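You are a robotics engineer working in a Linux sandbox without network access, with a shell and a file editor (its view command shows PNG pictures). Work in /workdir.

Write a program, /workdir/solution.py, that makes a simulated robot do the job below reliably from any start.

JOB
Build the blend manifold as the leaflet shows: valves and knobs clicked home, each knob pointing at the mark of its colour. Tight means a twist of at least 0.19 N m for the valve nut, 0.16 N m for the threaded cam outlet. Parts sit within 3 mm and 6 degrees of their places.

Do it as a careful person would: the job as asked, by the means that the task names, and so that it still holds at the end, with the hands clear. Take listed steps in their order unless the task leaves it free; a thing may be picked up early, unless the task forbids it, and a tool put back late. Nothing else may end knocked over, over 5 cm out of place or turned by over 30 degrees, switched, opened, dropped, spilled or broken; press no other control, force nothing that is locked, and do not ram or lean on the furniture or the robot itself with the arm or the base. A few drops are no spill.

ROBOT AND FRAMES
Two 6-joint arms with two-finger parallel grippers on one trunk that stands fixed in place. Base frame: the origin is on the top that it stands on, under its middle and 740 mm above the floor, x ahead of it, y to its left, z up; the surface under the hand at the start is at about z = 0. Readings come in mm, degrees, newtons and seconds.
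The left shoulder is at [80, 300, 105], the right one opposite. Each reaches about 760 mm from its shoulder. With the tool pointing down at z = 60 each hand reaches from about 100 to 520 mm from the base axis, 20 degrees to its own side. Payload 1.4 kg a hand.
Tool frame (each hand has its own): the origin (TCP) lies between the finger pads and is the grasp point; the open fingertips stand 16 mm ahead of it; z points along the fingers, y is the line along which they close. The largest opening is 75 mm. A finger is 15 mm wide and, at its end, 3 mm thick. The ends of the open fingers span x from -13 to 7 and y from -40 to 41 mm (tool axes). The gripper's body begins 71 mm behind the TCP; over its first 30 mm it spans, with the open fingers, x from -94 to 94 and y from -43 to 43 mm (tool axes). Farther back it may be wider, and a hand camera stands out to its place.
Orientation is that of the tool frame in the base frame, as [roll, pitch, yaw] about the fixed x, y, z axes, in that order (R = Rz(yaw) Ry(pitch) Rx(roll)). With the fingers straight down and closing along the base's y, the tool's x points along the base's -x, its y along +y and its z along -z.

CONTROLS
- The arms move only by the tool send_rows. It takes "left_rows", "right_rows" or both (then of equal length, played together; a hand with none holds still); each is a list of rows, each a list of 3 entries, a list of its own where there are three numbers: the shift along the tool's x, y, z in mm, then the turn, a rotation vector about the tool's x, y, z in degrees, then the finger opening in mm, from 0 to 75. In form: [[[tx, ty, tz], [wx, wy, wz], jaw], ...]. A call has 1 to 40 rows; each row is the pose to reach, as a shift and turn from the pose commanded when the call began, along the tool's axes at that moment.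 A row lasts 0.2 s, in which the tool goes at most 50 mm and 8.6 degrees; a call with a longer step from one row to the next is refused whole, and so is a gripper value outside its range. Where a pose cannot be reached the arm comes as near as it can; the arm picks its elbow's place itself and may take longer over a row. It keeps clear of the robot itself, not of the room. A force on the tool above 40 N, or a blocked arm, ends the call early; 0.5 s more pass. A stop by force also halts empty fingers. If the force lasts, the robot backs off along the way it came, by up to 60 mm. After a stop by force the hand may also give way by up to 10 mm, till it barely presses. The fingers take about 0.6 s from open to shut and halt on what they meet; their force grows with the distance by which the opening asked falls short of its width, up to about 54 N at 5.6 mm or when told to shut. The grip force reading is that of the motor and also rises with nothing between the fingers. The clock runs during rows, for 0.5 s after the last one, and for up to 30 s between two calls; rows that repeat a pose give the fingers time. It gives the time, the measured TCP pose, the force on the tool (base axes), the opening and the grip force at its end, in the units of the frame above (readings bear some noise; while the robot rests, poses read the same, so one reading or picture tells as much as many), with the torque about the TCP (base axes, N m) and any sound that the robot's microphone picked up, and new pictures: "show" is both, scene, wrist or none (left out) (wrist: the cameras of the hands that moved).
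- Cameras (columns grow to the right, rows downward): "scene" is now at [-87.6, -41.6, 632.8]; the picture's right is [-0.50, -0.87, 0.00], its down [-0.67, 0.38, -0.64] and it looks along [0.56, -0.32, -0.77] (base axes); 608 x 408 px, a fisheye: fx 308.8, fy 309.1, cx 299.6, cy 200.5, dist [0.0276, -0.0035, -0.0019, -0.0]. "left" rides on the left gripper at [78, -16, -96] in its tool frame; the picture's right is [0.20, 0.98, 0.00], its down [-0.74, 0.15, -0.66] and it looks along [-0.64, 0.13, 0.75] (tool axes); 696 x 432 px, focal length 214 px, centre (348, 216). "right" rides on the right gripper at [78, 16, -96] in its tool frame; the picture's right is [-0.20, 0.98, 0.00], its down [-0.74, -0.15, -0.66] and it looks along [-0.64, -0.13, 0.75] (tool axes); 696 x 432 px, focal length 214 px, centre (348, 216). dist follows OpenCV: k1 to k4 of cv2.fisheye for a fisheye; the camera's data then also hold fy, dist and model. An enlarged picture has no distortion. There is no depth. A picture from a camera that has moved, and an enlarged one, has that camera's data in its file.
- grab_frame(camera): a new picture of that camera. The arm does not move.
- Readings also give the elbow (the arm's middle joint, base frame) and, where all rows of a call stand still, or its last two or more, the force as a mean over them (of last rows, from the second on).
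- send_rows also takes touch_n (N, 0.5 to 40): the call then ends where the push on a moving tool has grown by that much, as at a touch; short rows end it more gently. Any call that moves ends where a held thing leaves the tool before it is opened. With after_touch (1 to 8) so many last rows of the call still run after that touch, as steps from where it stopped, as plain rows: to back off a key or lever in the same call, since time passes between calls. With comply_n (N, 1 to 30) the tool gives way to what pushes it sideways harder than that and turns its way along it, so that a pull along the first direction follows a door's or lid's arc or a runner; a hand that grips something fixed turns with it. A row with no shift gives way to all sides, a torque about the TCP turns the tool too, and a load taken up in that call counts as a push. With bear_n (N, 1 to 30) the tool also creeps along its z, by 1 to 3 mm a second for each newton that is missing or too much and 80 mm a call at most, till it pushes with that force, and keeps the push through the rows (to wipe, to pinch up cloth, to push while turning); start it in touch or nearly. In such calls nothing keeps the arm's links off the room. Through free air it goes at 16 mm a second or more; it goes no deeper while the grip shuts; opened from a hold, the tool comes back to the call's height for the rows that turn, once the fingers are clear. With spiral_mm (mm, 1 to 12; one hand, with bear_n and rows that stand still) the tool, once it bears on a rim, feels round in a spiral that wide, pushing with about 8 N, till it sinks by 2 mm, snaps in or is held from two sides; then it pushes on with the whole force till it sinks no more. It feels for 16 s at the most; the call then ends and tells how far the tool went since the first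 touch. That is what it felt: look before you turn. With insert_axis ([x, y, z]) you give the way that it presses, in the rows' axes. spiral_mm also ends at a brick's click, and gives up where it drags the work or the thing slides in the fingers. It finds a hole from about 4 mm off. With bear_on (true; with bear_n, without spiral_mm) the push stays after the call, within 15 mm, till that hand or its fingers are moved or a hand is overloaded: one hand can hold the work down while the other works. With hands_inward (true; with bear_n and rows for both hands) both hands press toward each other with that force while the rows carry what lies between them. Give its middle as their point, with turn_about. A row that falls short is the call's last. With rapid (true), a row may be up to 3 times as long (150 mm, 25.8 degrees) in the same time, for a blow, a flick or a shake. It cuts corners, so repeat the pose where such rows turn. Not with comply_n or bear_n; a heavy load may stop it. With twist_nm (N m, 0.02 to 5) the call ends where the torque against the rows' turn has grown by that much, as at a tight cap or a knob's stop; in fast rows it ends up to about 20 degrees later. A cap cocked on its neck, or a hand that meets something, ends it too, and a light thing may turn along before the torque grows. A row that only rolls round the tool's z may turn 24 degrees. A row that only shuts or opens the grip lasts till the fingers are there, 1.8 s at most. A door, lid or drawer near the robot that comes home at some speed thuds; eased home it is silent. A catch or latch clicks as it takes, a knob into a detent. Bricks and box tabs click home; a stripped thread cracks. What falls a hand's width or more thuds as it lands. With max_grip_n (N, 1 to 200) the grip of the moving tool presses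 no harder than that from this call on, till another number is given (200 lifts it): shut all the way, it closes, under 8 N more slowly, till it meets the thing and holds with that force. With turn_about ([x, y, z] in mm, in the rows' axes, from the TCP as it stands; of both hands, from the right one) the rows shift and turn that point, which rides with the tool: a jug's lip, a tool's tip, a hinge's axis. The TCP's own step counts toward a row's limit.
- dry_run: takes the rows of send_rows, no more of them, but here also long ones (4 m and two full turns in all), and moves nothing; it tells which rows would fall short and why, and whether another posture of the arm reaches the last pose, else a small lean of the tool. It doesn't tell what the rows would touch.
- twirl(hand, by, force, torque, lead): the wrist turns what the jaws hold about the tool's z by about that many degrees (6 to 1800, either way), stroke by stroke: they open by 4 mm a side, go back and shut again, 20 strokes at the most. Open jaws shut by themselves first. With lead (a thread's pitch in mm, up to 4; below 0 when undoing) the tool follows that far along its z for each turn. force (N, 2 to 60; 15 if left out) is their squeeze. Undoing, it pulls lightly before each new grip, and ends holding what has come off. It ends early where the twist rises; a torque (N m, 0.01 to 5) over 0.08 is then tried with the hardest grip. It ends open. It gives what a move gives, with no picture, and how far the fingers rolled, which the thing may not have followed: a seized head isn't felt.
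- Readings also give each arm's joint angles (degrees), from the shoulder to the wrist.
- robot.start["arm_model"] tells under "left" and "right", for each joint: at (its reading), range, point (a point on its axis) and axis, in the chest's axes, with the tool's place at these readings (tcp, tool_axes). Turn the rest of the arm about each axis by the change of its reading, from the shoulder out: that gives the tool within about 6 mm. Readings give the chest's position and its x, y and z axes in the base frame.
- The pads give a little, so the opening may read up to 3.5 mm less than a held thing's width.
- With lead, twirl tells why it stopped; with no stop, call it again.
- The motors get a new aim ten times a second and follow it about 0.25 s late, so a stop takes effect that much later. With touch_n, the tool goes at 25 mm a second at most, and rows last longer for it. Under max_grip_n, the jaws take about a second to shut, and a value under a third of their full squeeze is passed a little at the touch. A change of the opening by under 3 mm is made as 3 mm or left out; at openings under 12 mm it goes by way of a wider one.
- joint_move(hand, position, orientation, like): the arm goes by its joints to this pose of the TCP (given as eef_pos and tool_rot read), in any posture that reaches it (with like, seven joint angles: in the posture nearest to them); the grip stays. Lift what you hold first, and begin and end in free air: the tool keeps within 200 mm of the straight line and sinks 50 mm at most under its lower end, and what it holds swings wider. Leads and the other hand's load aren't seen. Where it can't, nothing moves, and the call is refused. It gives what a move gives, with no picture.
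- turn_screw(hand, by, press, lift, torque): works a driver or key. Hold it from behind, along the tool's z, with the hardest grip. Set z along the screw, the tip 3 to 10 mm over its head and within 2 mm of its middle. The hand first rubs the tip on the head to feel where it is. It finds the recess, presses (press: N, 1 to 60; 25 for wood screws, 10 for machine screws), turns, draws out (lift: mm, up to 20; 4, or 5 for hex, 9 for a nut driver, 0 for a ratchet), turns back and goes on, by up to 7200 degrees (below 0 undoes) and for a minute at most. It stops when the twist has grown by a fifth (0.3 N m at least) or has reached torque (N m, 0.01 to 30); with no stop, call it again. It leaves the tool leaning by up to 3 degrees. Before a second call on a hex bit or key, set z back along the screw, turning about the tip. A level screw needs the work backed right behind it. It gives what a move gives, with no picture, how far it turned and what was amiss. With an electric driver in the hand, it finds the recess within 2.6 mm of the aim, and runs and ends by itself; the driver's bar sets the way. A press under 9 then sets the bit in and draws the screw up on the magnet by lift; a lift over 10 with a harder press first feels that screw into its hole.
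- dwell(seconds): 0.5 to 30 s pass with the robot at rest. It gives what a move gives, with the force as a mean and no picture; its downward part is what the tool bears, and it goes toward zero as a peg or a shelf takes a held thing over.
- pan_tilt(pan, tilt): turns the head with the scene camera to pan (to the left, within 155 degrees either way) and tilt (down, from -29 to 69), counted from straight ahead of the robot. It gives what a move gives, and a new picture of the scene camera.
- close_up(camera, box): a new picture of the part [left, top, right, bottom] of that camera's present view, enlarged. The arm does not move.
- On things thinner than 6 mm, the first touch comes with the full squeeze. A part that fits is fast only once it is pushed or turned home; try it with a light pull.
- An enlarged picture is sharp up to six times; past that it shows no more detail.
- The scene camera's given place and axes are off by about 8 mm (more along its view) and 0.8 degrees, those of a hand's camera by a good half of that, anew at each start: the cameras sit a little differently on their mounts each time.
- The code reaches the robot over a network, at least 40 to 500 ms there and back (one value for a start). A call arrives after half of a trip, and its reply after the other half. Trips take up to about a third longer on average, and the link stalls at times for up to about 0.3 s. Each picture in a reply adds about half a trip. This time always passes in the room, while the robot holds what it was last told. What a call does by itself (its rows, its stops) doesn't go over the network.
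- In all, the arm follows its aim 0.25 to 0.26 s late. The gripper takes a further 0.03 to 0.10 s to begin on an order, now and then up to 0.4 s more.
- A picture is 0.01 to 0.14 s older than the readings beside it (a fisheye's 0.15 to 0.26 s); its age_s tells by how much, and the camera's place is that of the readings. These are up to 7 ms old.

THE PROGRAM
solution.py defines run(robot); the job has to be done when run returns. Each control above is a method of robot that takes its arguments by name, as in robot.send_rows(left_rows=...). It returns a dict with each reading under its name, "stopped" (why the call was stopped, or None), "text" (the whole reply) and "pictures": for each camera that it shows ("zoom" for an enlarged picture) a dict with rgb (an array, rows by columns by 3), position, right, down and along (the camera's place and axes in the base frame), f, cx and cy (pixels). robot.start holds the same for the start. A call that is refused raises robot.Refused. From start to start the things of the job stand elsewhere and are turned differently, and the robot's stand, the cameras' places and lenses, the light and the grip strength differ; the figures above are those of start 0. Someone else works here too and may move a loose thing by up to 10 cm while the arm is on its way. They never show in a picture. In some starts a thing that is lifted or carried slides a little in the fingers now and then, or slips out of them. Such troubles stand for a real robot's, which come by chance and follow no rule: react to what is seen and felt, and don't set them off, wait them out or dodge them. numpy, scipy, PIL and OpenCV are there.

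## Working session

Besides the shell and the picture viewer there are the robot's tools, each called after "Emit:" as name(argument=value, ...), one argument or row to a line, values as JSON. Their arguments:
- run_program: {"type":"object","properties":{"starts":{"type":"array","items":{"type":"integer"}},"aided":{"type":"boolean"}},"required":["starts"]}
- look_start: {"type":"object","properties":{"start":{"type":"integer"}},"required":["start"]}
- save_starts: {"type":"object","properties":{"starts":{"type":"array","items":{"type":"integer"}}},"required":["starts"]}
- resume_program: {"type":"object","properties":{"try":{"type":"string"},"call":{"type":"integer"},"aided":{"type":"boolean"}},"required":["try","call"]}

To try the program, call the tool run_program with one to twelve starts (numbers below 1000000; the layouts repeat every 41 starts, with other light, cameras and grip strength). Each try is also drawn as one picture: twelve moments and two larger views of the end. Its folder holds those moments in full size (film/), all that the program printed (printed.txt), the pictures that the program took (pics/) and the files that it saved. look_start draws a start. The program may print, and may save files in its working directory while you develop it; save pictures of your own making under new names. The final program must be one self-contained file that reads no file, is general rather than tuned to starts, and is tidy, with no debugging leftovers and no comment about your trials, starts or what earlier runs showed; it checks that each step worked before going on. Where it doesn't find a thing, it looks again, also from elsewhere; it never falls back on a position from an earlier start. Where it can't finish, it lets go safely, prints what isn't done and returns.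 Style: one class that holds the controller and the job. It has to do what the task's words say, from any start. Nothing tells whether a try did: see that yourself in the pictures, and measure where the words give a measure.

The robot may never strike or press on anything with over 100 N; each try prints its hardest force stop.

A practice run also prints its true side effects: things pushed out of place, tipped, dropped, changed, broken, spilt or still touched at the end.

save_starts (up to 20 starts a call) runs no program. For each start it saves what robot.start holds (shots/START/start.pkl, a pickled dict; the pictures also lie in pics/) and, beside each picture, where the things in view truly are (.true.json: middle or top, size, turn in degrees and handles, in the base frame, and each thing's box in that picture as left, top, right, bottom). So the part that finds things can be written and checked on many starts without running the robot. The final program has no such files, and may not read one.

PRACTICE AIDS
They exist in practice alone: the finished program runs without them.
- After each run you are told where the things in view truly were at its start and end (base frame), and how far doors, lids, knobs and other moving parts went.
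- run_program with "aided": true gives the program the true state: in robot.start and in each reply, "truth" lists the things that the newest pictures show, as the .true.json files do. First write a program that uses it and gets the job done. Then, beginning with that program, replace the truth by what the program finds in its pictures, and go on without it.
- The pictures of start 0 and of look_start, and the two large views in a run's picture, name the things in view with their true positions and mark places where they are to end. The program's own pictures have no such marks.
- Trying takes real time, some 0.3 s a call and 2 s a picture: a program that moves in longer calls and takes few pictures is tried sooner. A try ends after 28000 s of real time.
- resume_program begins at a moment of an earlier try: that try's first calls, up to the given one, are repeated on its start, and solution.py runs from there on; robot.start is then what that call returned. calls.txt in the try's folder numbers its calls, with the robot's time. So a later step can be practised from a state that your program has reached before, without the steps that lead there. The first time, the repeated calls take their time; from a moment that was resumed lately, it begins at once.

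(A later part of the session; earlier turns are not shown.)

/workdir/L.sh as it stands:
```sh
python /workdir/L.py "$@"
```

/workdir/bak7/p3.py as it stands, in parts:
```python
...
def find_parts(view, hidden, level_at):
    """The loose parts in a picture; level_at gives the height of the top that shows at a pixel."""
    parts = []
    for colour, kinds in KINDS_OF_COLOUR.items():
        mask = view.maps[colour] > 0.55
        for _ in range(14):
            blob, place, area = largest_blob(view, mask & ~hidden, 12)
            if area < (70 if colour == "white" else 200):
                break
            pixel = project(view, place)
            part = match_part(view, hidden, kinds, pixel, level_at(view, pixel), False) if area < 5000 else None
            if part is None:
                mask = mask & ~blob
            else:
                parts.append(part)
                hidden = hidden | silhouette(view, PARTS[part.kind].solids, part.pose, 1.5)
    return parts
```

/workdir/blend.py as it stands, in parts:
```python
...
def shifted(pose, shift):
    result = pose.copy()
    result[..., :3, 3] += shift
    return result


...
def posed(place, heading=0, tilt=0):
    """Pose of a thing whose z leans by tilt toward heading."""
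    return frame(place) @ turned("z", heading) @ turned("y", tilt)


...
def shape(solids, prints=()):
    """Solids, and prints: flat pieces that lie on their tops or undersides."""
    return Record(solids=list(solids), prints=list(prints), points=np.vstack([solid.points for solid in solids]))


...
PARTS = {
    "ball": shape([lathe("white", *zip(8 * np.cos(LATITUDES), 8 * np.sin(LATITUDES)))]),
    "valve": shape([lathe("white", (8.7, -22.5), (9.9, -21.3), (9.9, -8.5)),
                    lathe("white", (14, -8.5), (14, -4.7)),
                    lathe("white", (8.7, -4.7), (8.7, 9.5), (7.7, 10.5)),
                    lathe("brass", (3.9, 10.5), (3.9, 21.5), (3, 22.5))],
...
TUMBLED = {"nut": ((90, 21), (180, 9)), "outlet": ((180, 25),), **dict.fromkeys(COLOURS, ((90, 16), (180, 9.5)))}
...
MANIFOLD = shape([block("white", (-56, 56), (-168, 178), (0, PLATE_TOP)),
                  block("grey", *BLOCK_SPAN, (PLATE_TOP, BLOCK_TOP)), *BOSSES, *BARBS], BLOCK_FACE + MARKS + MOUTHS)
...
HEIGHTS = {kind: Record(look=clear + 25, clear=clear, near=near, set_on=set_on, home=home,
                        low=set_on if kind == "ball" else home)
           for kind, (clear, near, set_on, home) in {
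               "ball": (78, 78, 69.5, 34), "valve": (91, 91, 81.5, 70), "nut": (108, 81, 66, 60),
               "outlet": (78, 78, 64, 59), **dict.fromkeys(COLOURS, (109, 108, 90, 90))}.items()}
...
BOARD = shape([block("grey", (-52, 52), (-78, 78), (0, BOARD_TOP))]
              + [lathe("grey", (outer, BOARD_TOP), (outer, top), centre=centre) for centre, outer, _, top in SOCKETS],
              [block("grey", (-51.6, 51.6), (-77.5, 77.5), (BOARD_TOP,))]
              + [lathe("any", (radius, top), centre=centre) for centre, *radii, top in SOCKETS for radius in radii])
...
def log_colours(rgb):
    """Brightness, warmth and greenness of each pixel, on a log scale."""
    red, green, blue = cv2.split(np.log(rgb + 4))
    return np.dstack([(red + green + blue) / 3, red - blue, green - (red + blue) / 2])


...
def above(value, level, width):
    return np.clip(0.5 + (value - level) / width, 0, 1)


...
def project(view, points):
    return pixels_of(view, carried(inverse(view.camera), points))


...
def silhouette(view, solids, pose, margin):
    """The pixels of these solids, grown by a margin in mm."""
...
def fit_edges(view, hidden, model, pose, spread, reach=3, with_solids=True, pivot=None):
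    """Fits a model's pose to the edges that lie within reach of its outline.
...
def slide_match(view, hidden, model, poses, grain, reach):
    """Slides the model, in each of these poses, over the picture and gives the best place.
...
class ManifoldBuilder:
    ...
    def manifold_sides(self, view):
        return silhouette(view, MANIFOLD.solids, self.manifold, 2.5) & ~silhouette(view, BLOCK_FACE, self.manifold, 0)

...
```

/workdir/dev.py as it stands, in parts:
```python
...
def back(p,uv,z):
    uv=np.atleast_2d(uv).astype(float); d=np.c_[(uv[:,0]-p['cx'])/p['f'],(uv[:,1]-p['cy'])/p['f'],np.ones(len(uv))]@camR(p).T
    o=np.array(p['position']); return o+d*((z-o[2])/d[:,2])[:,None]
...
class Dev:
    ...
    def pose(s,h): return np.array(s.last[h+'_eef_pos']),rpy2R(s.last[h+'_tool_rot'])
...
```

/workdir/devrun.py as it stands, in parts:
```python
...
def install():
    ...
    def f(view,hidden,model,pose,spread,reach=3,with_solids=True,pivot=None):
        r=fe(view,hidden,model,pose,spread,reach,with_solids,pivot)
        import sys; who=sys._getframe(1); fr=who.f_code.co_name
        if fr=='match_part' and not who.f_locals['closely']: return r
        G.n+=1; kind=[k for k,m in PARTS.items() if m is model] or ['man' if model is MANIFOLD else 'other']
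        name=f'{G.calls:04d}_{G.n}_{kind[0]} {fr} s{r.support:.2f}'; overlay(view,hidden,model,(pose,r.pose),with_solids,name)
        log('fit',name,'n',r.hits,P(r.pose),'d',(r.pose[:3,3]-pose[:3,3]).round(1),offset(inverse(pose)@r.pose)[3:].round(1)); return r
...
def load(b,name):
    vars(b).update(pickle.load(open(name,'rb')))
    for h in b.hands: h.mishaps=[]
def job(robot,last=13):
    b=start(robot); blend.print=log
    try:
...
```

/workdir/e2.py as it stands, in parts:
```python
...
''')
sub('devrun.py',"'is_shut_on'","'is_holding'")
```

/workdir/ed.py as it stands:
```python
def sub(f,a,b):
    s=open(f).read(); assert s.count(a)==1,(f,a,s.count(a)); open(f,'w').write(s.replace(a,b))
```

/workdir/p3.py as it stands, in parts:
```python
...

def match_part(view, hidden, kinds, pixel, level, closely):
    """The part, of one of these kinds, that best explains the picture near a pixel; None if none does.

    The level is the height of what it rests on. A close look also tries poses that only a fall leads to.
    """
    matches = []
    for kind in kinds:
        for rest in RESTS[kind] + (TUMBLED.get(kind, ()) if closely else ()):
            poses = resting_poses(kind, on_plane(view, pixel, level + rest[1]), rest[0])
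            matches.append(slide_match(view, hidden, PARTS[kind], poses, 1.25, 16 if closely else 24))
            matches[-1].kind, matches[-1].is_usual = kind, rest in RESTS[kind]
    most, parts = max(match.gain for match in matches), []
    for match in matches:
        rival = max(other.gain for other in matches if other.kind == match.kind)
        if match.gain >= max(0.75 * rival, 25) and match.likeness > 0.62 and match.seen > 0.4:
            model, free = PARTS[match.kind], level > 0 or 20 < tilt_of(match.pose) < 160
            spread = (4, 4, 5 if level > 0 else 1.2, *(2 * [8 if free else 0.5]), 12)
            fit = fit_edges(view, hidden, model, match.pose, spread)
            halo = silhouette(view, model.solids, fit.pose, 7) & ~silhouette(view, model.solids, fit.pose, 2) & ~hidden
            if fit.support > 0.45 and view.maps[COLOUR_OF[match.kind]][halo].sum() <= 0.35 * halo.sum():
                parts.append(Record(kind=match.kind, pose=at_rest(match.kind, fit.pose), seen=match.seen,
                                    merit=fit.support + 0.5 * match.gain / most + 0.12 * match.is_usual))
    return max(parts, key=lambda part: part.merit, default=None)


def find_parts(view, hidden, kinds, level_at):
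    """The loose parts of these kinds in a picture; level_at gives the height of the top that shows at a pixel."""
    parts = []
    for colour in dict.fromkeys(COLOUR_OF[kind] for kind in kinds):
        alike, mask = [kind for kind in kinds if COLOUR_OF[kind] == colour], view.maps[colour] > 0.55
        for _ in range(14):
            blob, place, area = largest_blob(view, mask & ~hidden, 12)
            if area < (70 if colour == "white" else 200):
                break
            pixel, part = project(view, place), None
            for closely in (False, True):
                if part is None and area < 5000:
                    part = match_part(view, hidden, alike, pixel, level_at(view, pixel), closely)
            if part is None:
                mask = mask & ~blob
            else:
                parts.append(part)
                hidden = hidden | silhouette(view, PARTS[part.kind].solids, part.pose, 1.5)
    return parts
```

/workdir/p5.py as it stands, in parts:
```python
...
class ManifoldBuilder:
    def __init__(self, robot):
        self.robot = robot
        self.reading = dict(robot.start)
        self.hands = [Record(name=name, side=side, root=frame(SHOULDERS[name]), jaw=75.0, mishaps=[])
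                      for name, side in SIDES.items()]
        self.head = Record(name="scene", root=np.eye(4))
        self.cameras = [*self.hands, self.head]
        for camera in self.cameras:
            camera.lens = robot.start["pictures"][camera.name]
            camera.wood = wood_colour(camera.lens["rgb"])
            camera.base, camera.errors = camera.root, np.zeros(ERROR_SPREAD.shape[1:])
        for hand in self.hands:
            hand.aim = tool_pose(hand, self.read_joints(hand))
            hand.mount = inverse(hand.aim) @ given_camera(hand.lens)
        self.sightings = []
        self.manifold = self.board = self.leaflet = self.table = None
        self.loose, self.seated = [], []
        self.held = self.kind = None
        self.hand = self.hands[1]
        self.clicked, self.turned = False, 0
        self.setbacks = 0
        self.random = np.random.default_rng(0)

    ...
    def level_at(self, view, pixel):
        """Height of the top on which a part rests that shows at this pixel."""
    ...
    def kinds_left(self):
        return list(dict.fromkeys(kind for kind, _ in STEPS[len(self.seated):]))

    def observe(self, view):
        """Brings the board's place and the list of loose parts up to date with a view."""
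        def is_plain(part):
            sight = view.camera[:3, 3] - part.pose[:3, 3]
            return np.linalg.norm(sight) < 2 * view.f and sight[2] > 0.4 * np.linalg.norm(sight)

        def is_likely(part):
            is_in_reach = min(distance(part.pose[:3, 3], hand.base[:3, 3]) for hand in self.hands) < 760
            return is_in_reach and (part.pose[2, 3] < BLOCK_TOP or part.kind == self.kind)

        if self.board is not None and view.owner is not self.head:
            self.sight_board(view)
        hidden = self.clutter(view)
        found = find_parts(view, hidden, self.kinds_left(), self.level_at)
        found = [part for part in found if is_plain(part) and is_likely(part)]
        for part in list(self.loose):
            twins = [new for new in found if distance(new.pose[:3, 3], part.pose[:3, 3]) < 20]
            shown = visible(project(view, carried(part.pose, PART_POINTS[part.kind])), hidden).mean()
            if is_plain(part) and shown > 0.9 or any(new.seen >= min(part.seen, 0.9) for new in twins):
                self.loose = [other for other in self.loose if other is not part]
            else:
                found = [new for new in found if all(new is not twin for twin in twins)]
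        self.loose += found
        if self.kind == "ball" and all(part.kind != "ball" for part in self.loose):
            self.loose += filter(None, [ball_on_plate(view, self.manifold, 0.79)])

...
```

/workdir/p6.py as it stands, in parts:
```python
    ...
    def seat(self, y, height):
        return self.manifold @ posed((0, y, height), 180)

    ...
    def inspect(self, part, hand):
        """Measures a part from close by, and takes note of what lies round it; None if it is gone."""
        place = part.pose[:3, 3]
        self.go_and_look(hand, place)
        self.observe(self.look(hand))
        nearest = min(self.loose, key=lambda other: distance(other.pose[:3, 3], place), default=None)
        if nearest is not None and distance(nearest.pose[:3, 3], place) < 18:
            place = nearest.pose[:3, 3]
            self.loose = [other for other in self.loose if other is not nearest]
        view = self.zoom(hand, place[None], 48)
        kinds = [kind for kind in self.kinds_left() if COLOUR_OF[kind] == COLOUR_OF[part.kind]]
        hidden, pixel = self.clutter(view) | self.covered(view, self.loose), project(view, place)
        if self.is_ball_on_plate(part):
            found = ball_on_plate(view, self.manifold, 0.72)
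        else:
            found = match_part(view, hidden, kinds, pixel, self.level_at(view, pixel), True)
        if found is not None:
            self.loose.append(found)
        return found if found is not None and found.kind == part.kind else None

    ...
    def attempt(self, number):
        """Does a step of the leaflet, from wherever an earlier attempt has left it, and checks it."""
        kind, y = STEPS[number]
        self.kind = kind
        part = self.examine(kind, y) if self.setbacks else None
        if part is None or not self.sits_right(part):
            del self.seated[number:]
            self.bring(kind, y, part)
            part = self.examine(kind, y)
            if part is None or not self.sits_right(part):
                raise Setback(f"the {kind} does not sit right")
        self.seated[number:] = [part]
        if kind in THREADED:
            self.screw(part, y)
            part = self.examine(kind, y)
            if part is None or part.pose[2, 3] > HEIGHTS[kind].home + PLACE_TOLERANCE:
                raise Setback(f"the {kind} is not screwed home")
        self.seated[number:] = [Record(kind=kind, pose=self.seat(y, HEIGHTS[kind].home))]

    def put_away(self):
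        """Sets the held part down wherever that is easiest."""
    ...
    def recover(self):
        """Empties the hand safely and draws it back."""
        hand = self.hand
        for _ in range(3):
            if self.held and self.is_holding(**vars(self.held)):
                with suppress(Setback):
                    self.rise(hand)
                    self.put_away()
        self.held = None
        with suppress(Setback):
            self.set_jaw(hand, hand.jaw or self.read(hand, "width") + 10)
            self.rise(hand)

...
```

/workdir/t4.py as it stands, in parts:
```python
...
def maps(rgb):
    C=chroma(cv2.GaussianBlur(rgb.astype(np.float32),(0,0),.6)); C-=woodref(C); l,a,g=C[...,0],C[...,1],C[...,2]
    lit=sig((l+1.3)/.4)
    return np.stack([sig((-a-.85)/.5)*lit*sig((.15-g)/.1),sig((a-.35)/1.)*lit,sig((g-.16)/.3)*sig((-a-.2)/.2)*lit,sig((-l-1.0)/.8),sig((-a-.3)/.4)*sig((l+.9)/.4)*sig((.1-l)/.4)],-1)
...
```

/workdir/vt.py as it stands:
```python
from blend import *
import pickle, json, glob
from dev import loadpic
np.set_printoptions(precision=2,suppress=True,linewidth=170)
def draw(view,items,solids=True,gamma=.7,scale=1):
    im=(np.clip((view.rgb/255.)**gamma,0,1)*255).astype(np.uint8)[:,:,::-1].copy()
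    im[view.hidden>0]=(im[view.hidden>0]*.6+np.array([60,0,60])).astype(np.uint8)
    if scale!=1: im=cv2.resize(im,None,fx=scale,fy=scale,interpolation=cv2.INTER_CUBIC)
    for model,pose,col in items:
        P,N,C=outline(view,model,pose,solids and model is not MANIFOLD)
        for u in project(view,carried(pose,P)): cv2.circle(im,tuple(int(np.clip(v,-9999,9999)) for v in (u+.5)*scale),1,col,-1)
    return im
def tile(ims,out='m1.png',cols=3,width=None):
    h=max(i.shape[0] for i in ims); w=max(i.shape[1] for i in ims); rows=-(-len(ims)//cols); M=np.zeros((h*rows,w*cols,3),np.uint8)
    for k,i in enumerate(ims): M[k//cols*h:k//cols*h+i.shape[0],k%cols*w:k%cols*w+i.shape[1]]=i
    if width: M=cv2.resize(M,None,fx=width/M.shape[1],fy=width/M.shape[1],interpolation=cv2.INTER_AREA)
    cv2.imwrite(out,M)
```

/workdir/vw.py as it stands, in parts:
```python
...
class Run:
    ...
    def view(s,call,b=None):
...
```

View /workdir/m1.png

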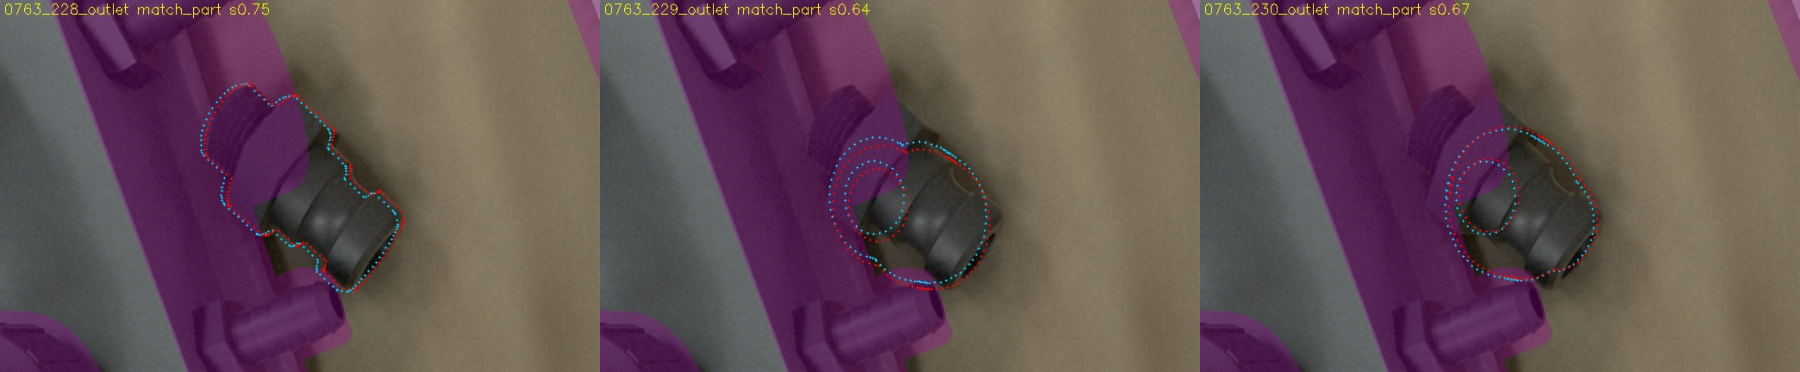

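```bash
cd /workdir && python - <<'E'
from ed import sub
sub('p3.py','''def match_part(view, hidden, kinds, pixel, level, closely):
    """The part, of one of these kinds, that best explains the picture near a pixel; None if none does.

    The level is the height of what it rests on. A close look also tries poses that only a fall leads to.
    """
''','''def match_part(view, hidden, kinds, fallen, pixel, level, reach):
    """The part, of one of these kinds, that best explains the picture within reach of a pixel; None if none does.

    The level is the height of what it rests on. The fallen kinds are also tried in poses that only a fall leads to.
    """
''')
sub('p3.py','(TUMBLED.get(kind, ()) if closely else ())','(TUMBLED.get(kind, ()) if kind in fallen else ())')
sub('p3.py','poses, 1.25, 16 if closely else 24))','poses, 1.25, reach))')
sub('p3.py','def find_parts(view, hidden, kinds, level_at):','def find_parts(view, hidden, kinds, fallen, level_at):')
sub('p3.py','''            pixel, part = project(view, place), None
            for closely in (False, True):
                if part is None and area < 5000:
                    part = match_part(view, hidden, alike, pixel, level_at(view, pixel), closely)
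''','''            pixel = project(view, place)
            part = match_part(view, hidden, alike, fallen, pixel, level_at(view, pixel), 24) if area < 5000 else None
''')
sub('p5.py','find_parts(view, hidden, self.kinds_left(), self.level_at)','find_parts(view, hidden, self.kinds_left(), self.fallen, self.level_at)')
sub('p5.py','''        self.loose, self.seated = [], []
''','''        self.loose, self.seated, self.fallen = [], [], set()
''')
sub('p5.py','''            if is_plain(part) and shown > 0.9 or any(new.seen >= min(part.seen, 0.9) for new in twins):
''','''            enough = min(part.seen, 0.9)
            if is_plain(part) and shown > enough or any(new.seen >= enough for new in twins):
''')
sub('p6.py','found = match_part(view, hidden, kinds, pixel, self.level_at(view, pixel), True)','found = match_part(view, hidden, kinds, self.fallen, pixel, self.level_at(view, pixel), 16)')
sub('p6.py','''        """Empties the hand safely and draws it back."""
        hand = self.hand
''','''        """Empties the hand safely and draws it back. From now on a part of the present kind may have fallen over."""
        hand = self.hand
        self.fallen.add(self.kind)
''')
sub('p6.py','''        self.seated[number:] = [Record(kind=kind, pose=self.seat(y, HEIGHTS[kind].home))]
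''','''        self.seated[number:] = [Record(kind=kind, pose=self.seat(y, HEIGHTS[kind].home))]
        self.loose = [part for part in self.loose if part.kind in self.kinds_left()]
''')
sub('devrun.py',"not who.f_locals['closely']","who.f_locals['reach']>20")
sub('devrun.py',"    for h in b.hands: h.mishaps=[]\n","    for h in b.hands: h.mishaps=[]\n    if not hasattr(b,'fallen'): b.fallen=set()\n")
E
sh build.sh; for r in "29 195 201" "29 272 279" "29 300 315" "29 338 341"; do set -- $r; sh L.sh 050_start$1 $2 $3 150 | grep -v "match_part\|sight_board"; echo; done | cut -c1-170
```

```text
 195 . r 20 [211.7 -476.6 200.5] t15 r2 F [-0.5,1.0,-2.3] Tz 0.02 w 33.8 
 196 . r 23 [122.6 -16.7 96.3] t2 r-3 F [-0.5,-0.1,1.5] Tz 0.02 w 33.8 
 198 -> {valve [111.3 -37.3 16.5] t71 h-45} 
 198 plan {valve [111.3 -37.3 16.5] t71 h-45} 112.50 
 198 -> {hand=right hold=[-1.6 -0. 15.4] t160 h-0 stage=None cost=2.76} 
 199 . r 12 [119.6 -47.4 58.8] t51 r-72 F [1.5,1.5,0.5] Tz -0.01 w 33.8 
 199 last_look {valve [111.3 -37.3 16.5] t71 h-45} right [{blue [324.2 -547.1 9.6] t0 h-157} {yellow [249.4 -439.9 9.2] t0 h89} {nut [436.4 -323.9 9.1
 200 fit 0200_110 valve last_look s0.00 n 0 [98.4 -37.9 29.6] t71 h-45 d [0. 0. 0.] [-0. 0. 0.] 
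 200 SETBACK the valve is no longer where it was 
 200 Setback: the valve is no longer where it was. 
 200 recover 
 201 . r 3 [119.6 -47.4 58.8] t51 r-72 F [0.9,0.8,-0.2] Tz 0.01 w 33.8 

 272 . l 13 [-266.1 584.5 179.9] t19 r-1 F [4.5,-3.1,-3.2] Tz -0.01 w 35.3 
 273 . r 20 [213.4 -479.6 202.1] t15 r2 F [-0.6,0.5,-1.3] Tz 0.03 w 35.3 
 274 . r 26 [138.2 93.6 65.8] t16 r51 F [-1.0,-2.2,0.7] Tz 0.0 w 35.3 
 276 -> {valve [110.6 107.7 16.7] t72 h-91} 
 276 plan {valve [110.6 107.7 16.7] t72 h-91} 37.50 
 276 -> {hand=right hold=[-1.6 -0. 15.4] t160 h-0 stage=None cost=2.82} 
 277 . r 14 [111.3 96.3 61. ] t51 r-2 F [0.6,0.4,1.0] Tz -0.02 w 35.3 
 277 last_look {valve [110.6 107.7 16.7] t72 h-91} right [{nut [177.7 -312.3 9.7] t0 h0} {blue [323.9 -547. 9.6] t0 h-157} {yellow [249.1 -439.9 9.1] 
 278 fit 0278_170 valve last_look s0.35 n 8 [99.4 117.3 32.8] t72 h-90 d [-0.4 0.5 1.7] [-0.1 0. 0. ] 
 278 SETBACK the valve is no longer where it was 
 278 Setback: the valve is no longer where it was. 
 278 recover 
 279 . r 3 [111.3 96.3 61. ] t51 r-2 F [0.1,0.2,1.4] Tz -0.04 w 35.3 

 300 plan {valve [111.4 105.3 15.8] t71 h-90} 37.50 
 300 -> {hand=right hold=[-1.6 -0. 15.4] t160 h-0 stage=None cost=6.90} 
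 300 inspect {valve [111.4 105.3 15.8] t71 h-90} right 
 301 . r 20 [212.8 -477.9 200.1] t15 r2 F [-1.5,1.4,-2.1] Tz 0.01 w 35.3 
 302 . r 24 [135.9 79. 100.2] t12 r61 F [-0.2,0.7,0.5] Tz 0.05 w 35.3 
 304 -> {valve [110.4 107.5 16.6] t71 h-91} 
 304 plan {valve [110.4 107.5 16.6] t71 h-91} 37.50 
 304 -> {hand=right hold=[-1.6 -0. 15.4] t160 h-0 stage=None cost=7.51} 
 305 . r 15 [112.3 93.6 58.4] t51 r-2 F [0.6,2.2,-0.1] Tz -0.06 w 35.3 
 305 last_look {valve [110.4 107.5 16.6] t71 h-91} right [{valve [345.9 99.5 11.3] t116 h148} {outlet [420. 166.2 14.1] t98 h11} {nut [177.8 -312.3 9.
 306 fit 0306_213 valve last_look s0.32 n 7 [98.8 116.2 32.4] t71 h-91 d [-0.8 0.3 1.1] [-0.1 0. 0. ] 
 306 SETBACK the valve is no longer where it was 
 306 Setback: the valve is no longer where it was. 
 306 recover 
 307 . r 3 [112.3 93.6 58.4] t51 r-2 F [0.4,1.3,-1.1] Tz -0.06 w 35.3 
 308 . r 4 [112.1 94.8 91.8] t52 r-3 F [0.2,0.5,-1.7] Tz 0.0 w 35.3 
 308 examine valve 37.50 
 309 . r 10 [193.8 -129.7 110. ] t26 r-25 F [1.1,-0.2,0.8] Tz -0.03 w 35.3 
 310 fit 0310_214 man find_seat s0.95 n 109 [293.4 -206.5 -0.5] t0 h-0 d [-0.1 0.5 -0.5] [0.2 0.5 -0. ] 
 311 bring valve 37.50 None 
 311 plan {valve [110.4 107.5 16.6] t71 h-91} 37.50 
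 311 -> {hand=right hold=[-2.6 -0. 15.5] t150 h-0 stage=[110. 110. 22.5] t0 h0 cost=9.31} 
 311 inspect {valve [110.4 107.5 16.6] t71 h-91} right 
 312 . r 19 [167.6 133.1 93.7] t20 r96 F [0.4,1.0,1.0] Tz 0.0 w 35.3 
 314 -> {valve [110.8 107.5 16.4] t72 h-91} 
 314 plan {valve [110.8 107.5 16.4] t72 h-91} 37.50 
 314 -> {hand=right hold=[-2.6 -0. 15.5] t150 h-0 stage=[110. 110. 22.5] t0 h0 cost=8.90} 
 314 SETBACK there is no clear way 
 314 Setback: there is no clear way. 
 314 recover 
 315 . r 3 [167.6 133.1 93.7] t20 r96 F [0.5,-0.4,-0.3] Tz 0.03 w 35.3 

 338 . r 23 [122.8 62.7 64.2] t12 r79 F [-1.6,-3.0,0.1] Tz 0.0 w 35.3 
 340 -> {valve [110.5 107.8 16.6] t72 h-91} 
 340 plan {valve [110.5 107.8 16.6] t72 h-91} 37.50 
 340 -> {hand=right hold=[-3.5 -0. 15.2] t140 h-0 stage=[130. -100. 22.5] t0 h0 cost=10.26} 
 340 SETBACK there is no clear way 
 340 Setback: there is no clear way. 
 340 recover 
 341 . r 3 [122.8 62.6 63.6] t12 r79 F [-0.3,-2.4,-0.3] Tz -0.02 w 35.3 
```

```bash
cd /workdir && cat > showm.py <<'E'
import sys,glob,cv2
from vt import tile
F=[]
for a in sys.argv[2:]:
    r,p=a.split(':'); d=sorted(glob.glob(f'runs/{r}'))[0]; g=sorted(glob.glob(f'{d}/fits/{p}*'),key=lambda f:[int(x) for x in f.split('/')[-1].split('_')[:2]]); F+=g
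print([f.split('/')[1][4:]+'/'+f.split('/')[-1] for f in F]); cols=int(sys.argv[1])
tile([(lambda i:cv2.resize(i,(int(i.shape[1]*432/i.shape[0]),432)))(cv2.imread(f)) for f in F],cols=cols,width=min(1800,cols*550))
E
python showm.py 4 050_start29:0200 050_start29:0278 050_start29:0306 050_start42:0430 050_start42:0440 050_start42:0467 050_start27:0349 050_start14:0382
```

```text
['start29/0200_110_valve.jpg', 'start29/0278_170_valve.jpg', 'start29/0306_213_valve.jpg', 'start42/0430_336_valve.jpg', 'start42/0440_341_valve.jpg', 'start42/0467_373_valve.jpg', 'start27/0349_163_valve.jpg', 'start14/0382_125_valve.jpg']
```

View /workdir/m1.png

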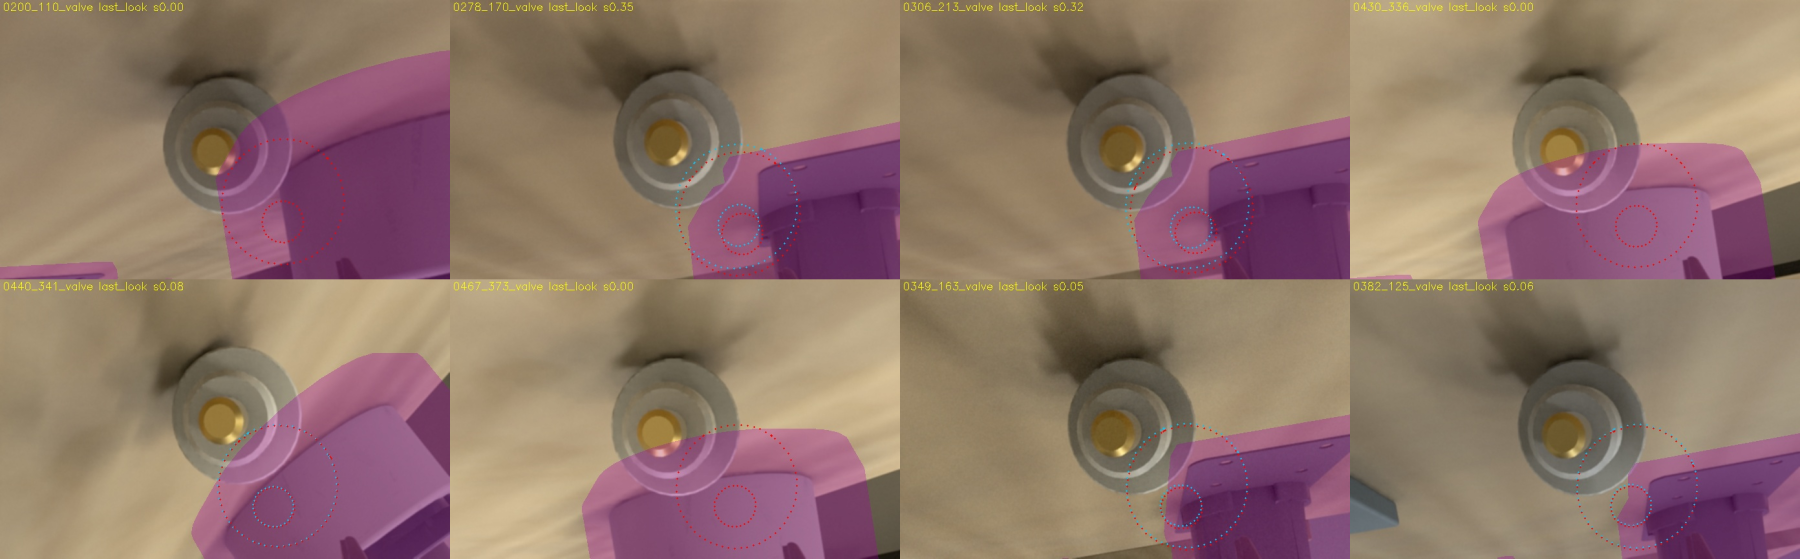

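```bash
cd /workdir && cat > t65.py <<'E'
from vw import *
import blend,sys
res=[]; ims=[]
for d in sorted(glob.glob('runs/050*')):
    R=Run(d.split('/')[1])
    for i,l in enumerate(R.log):
        m=re.match(r' *(\d+) +last_look \{kind=(valve|ball) pose=\[(.*?)\] t(\d+) h(-?\d+)',l)
        if not m: continue
        call=int(m[1])+1; pose=posed(np.array(m[3].split(),float),int(m[5]),int(m[4])); model=PARTS[m[2]]; row=[]
        b,h,v=R.view(call); hidden=v.hidden|b.manifold_sides(v); white=v.maps['white']; out=[]
        for name in ('old','black','neutral'):
            if name=='black': v.maps['white']=np.maximum(white,v.maps['black'])
            if name=='neutral':
                L=log_colours(v.rgb)-h.wood; grey=silhouette(v,MANIFOLD.solids,b.manifold,4)|silhouette(v,BOARD.solids,b.board,4)
                v.maps['white']=np.maximum(white,above(-L[...,1],0.14,0.1)*above(-abs(L[...,2]+.04),-.14,.1)*~grey)
            mt=slide_match(v,hidden,model,pose[None],1.25,14)
            sight,shift=(mt.pose-v.camera)[:3,3],(mt.pose-pose)[:3,3]
            shift-=sight*(shift@sight)/(sight@sight)*(1-sight[2]**2/(sight@sight))**2
            fit=fit_edges(v,hidden,model,shifted(pose,shift),(2.5,2.5,2.5,.5,.5,2)); row+=[fit.support]; out.append((fit.pose-pose)[:3,3].round(1).tolist())
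        res.append(row)
        if min(row)<.5: print(d[9:],call,m[2],m[4],[round(float(x),2) for x in row],*out)
np.set_printoptions(precision=3); print(len(res),np.mean(res,0))
E
timeout 570 python t65.py
```

```text
start14 382 valve 72 [0.0, 1.0, 1.0] [-11.1, 8.7, 14.4] [-1.4, 1.1, 1.6] [-1.4, 1.1, 1.6]
start19 160 ball 0 [0.35, 0.02, 0.03] [-1.9, 1.4, -1.3] [12.3, -8.0, -0.5] [-3.9, 4.9, -0.1]
start27 349 valve 72 [0.06, 1.0, 1.0] [-10.1, 8.1, 13.6] [-2.7, 1.1, 2.6] [-2.7, 1.1, 2.6]
start29 126 ball 0 [0.45, 0.68, 0.52] [2.2, -1.5, -0.2] [2.0, -2.0, 0.0] [2.1, -1.7, -0.1]
start29 200 valve 71 [0.0, 0.98, 0.98] [-11.7, -0.9, 10.5] [0.2, -0.2, -0.8] [0.2, -0.2, -0.8]
start29 278 valve 72 [0.27, 0.96, 0.96] [-11.8, 9.0, 14.9] [-0.0, -0.1, -1.7] [0.0, 0.0, -1.7]
start29 306 valve 71 [0.21, 1.0, 1.0] [-11.0, 8.0, 15.1] [-0.4, 0.3, -1.1] [-0.4, 0.6, -1.1]
start42 430 valve 72 [0.0, 1.0, 1.0] [-12.2, -1.7, 14.6] [1.6, -2.5, -0.9] [1.5, -2.4, -1.0]
start42 440 valve 71 [0.06, 1.0, 1.0] [-6.3, 8.8, 14.4] [-0.5, -3.3, -1.1] [-0.5, -3.3, -1.1]
start42 467 valve 72 [0.0, 0.98, 0.98] [-13.5, -2.1, 14.7] [1.6, -2.6, -0.9] [1.6, -2.5, -0.9]
start49 404 valve 72 [0.02, 0.95, 0.96] [3.9, 9.9, 12.1] [0.1, 0.5, -0.7] [0.0, 0.6, -0.8]
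129 [0.772 0.936 0.932]
```

```bash
cd /workdir && ls && cat build.sh && wc -l p?.py blend.py && grep -n "def last_look" -A75 p6.py
```

```text
D.npy
L.py
L.sh
S.py
__pycache__
a.txt
b.txt
bak5
bak6
bak7
bak8
blend.py
build.sh
cal.pkl
cal2.pkl
dev.py
devrun.py
e1.py
e2.py
e3.py
ed.py
fits
m1.png
m2.png
mech.py
mem.txt
mont.py
p1.py
p1_old.py.txt
p2.py
p3.py
p4.py
p5.py
p6.py
parts.pkl
pics
refac.py
refac2.py
resume.txt
runs
sets.pkl
shots
show.py
showm.py
solution.py
start0
stub_job.txt
t1.py
t10.py
t11.py
t12.py
t13.py
t14.py
t15.py
t16.py
t17.py
t18.py
t19.py
t2.py
t20.py
t21.py
t22.py
t23.py
t24.py
t25.py
t26.py
t27.py
t28.py
t29.py
t3.py
t30.py
t31.py
t32.py
t33.py
t34.py
t35.py
t36.py
t37.py
t38.py
t39.py
t4.py
t40.py
t41.py
t42.py
t43.py
t44.py
t45.py
t46.py
t47.py
t48.py
t49.py
t5.py
t50.py
t51.py
t52.py
t6.py
t60.py
t61.py
t62.py
t63.py
t64.py
t65.py
t7.py
t8.py
t9.py
v1.py
vt.py
vw.py
cd /workdir; cat p[0-9].py > blend.py
   325 p1.py
   209 p2.py
   141 p3.py
   176 p4.py
   512 p5.py
   500 p6.py
  1863 blend.py
  3726 total
167:    def last_look(self, part, hand, others):
168-        """How far a part lies from its known place, as the hand over it sees it; zero if the view is blocked."""
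169-        model = PARTS[part.kind]
170-        view = self.zoom(hand, carried(part.pose, model.points), 15)
171-        if self.is_ball_on_plate(part):
172-            found = ball_on_plate(view, self.manifold, 0.6)
173-        else:
174-            hidden = self.covered(view, others) | self.manifold_sides(view) & (part.pose[2, 3] < BLOCK_TOP)
175-            match = slide_match(view, hidden, model, part.pose[None], 1.25, 14)
176-            sight, shift = (match.pose - view.camera)[:3, 3], (match.pose - part.pose)[:3, 3]
177-            shift -= sight * (shift @ sight) / (sight @ sight) * (1 - sight[2] ** 2 / (sight @ sight)) ** 2
178-            wobble = 4 if part.pose[2, 3] > BOSS_TOP else 0.5
179-            fit = fit_edges(view, hidden, model, shifted(part.pose, shift), (2.5, 2.5, 2.5, wobble, wobble, 2))
180-            found = fit if fit.support > 0.4 else None
181-        if found is not None and distance(found.pose[:3, 3], part.pose[:3, 3]) < 10:
182-            return (found.pose - part.pose)[:3, 3]
183-        beam = np.linspace(part.pose[:3, 3], view.camera[:3, 3], 40)[5:]
184-        if room_aside(self.obstacles(without=part), beam).min() > 2:
185-            raise Setback(f"the {part.kind} is no longer where it was")
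186-        return np.zeros(3)
187-
188-    def pick(self, part, hand, hold):
189-        """Shuts the hand on a part, after a last look at it, and lifts it. A posture in which that fails is noted."""
190-        kind = part.kind
191-        tool, jaw = self.best_grip(hand, kind, part.pose, hold, without=part)
192-        self.take_turn(hand)
193-        hand.jaw = jaw
194-        hand.mishaps.append(joints_for(hand, tool))
195-        self.travel(hand, joints_for(hand, backed_off(tool, LIFT)))
196-        others = [other for other in self.loose if other is not part]
197-        tool = shifted(tool, self.last_look(part, hand, others))
198-        self.settle(hand, backed_off(tool, 16))
199-        self.approach(hand, tool)
200-        if distance(tool[:3, 3], self.tool(hand)[:3, 3]) > 5:
201-            raise Setback(f"the fingers met something on the way to the {kind}")
202-        hold = shifted(hold, (0, 0, (tool - self.tool(hand))[:3, 3] @ tool[:3, 2]))
203-        self.shut_on(hand, kind, hold)
204-        self.loose, self.held = others, Record(kind=kind, hand=hand, hold=hold)
205-        self.rise(hand)
206-        hand.mishaps.pop()
207-        self.check_hold()
208-
209-    def check_hold(self):
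210-        """Measures how the part lies in the fingers."""
211-        kind, hand, hold = self.held.kind, self.held.hand, self.held.hold
212-        view = self.zoom(hand, carried(self.tool(hand) @ hold, PART_POINTS[kind]), 12)
213-        axes = turned("y", np.degrees(np.arctan2(hold[0, 2], hold[2, 2])))
214-        turns = {"ball": (0.01, 0.01, 0.01), "valve": (4, 6, 0.01)}.get(kind, (0.7, 6, 6 if kind in COLOURS else 0.01))
215-        fit = fit_edges(seen_from(view, self.tool(hand) @ axes), view.hidden, PARTS[kind], inverse(axes) @ hold,
216-                        (1.5, 0.7, 1.5, *turns), 4)
217-        if fit.support > 0.4:
218-            self.held.hold = axes @ fit.pose
219-
220-    def held_pose(self):
221-        return self.tool(self.held.hand) @ self.held.hold
222-
223-    def tool_for(self, goal):
224-        """The nearest tool pose that has the held part at the goal."""
225-        return lined_up(self.held.kind, self.held_pose(), goal) @ inverse(self.held.hold)
226-
227-    def let_go(self, hand, jaw):
228-        self.ease(hand)
229-        self.held = None
230-        self.set_jaw(hand, jaw)
231-        self.rise(hand)
232-
233-    def set_down(self, stage):
234-        kind, hand = self.held.kind, self.held.hand
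235-        tool, jaw = self.best_grip(hand, kind, stage, self.held.hold)
236-        self.travel(hand, joints_for(hand, backed_off(tool, LIFT)))
237-        self.check_hold()
238-        self.glide(hand, self.tool_for(shifted(stage, 12 * UP)))
239-        self.approach(hand, self.tool_for(shifted(stage, -5 * UP)))
240-        if self.held_pose()[2, 3] > stage[2, 3] + 7:
241-            raise Setback(f"something is in the way of the {kind}")
242-        self.loose.append(Record(kind=kind, pose=stage, seen=1))
```

```bash
cd /workdir && cat t65.py | head -80
```

```text
from vw import *
import blend,sys
res=[]; ims=[]
for d in sorted(glob.glob('runs/050*')):
    R=Run(d.split('/')[1])
    for i,l in enumerate(R.log):
        m=re.match(r' *(\d+) +last_look \{kind=(valve|ball) pose=\[(.*?)\] t(\d+) h(-?\d+)',l)
        if not m: continue
        call=int(m[1])+1; pose=posed(np.array(m[3].split(),float),int(m[5]),int(m[4])); model=PARTS[m[2]]; row=[]
        b,h,v=R.view(call); hidden=v.hidden|b.manifold_sides(v); white=v.maps['white']; out=[]
        for name in ('old','black','neutral'):
            if name=='black': v.maps['white']=np.maximum(white,v.maps['black'])
            if name=='neutral':
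                L=log_colours(v.rgb)-h.wood; grey=silhouette(v,MANIFOLD.solids,b.manifold,4)|silhouette(v,BOARD.solids,b.board,4)
                v.maps['white']=np.maximum(white,above(-L[...,1],0.14,0.1)*above(-abs(L[...,2]+.04),-.14,.1)*~grey)
            mt=slide_match(v,hidden,model,pose[None],1.25,14)
            sight,shift=(mt.pose-v.camera)[:3,3],(mt.pose-pose)[:3,3]
            shift-=sight*(shift@sight)/(sight@sight)*(1-sight[2]**2/(sight@sight))**2
            fit=fit_edges(v,hidden,model,shifted(pose,shift),(2.5,2.5,2.5,.5,.5,2)); row+=[fit.support]; out.append((fit.pose-pose)[:3,3].round(1).tolist())
        res.append(row)
        if min(row)<.5: print(d[9:],call,m[2],m[4],[round(float(x),2) for x in row],*out)
np.set_printoptions(precision=3); print(len(res),np.mean(res,0))
```

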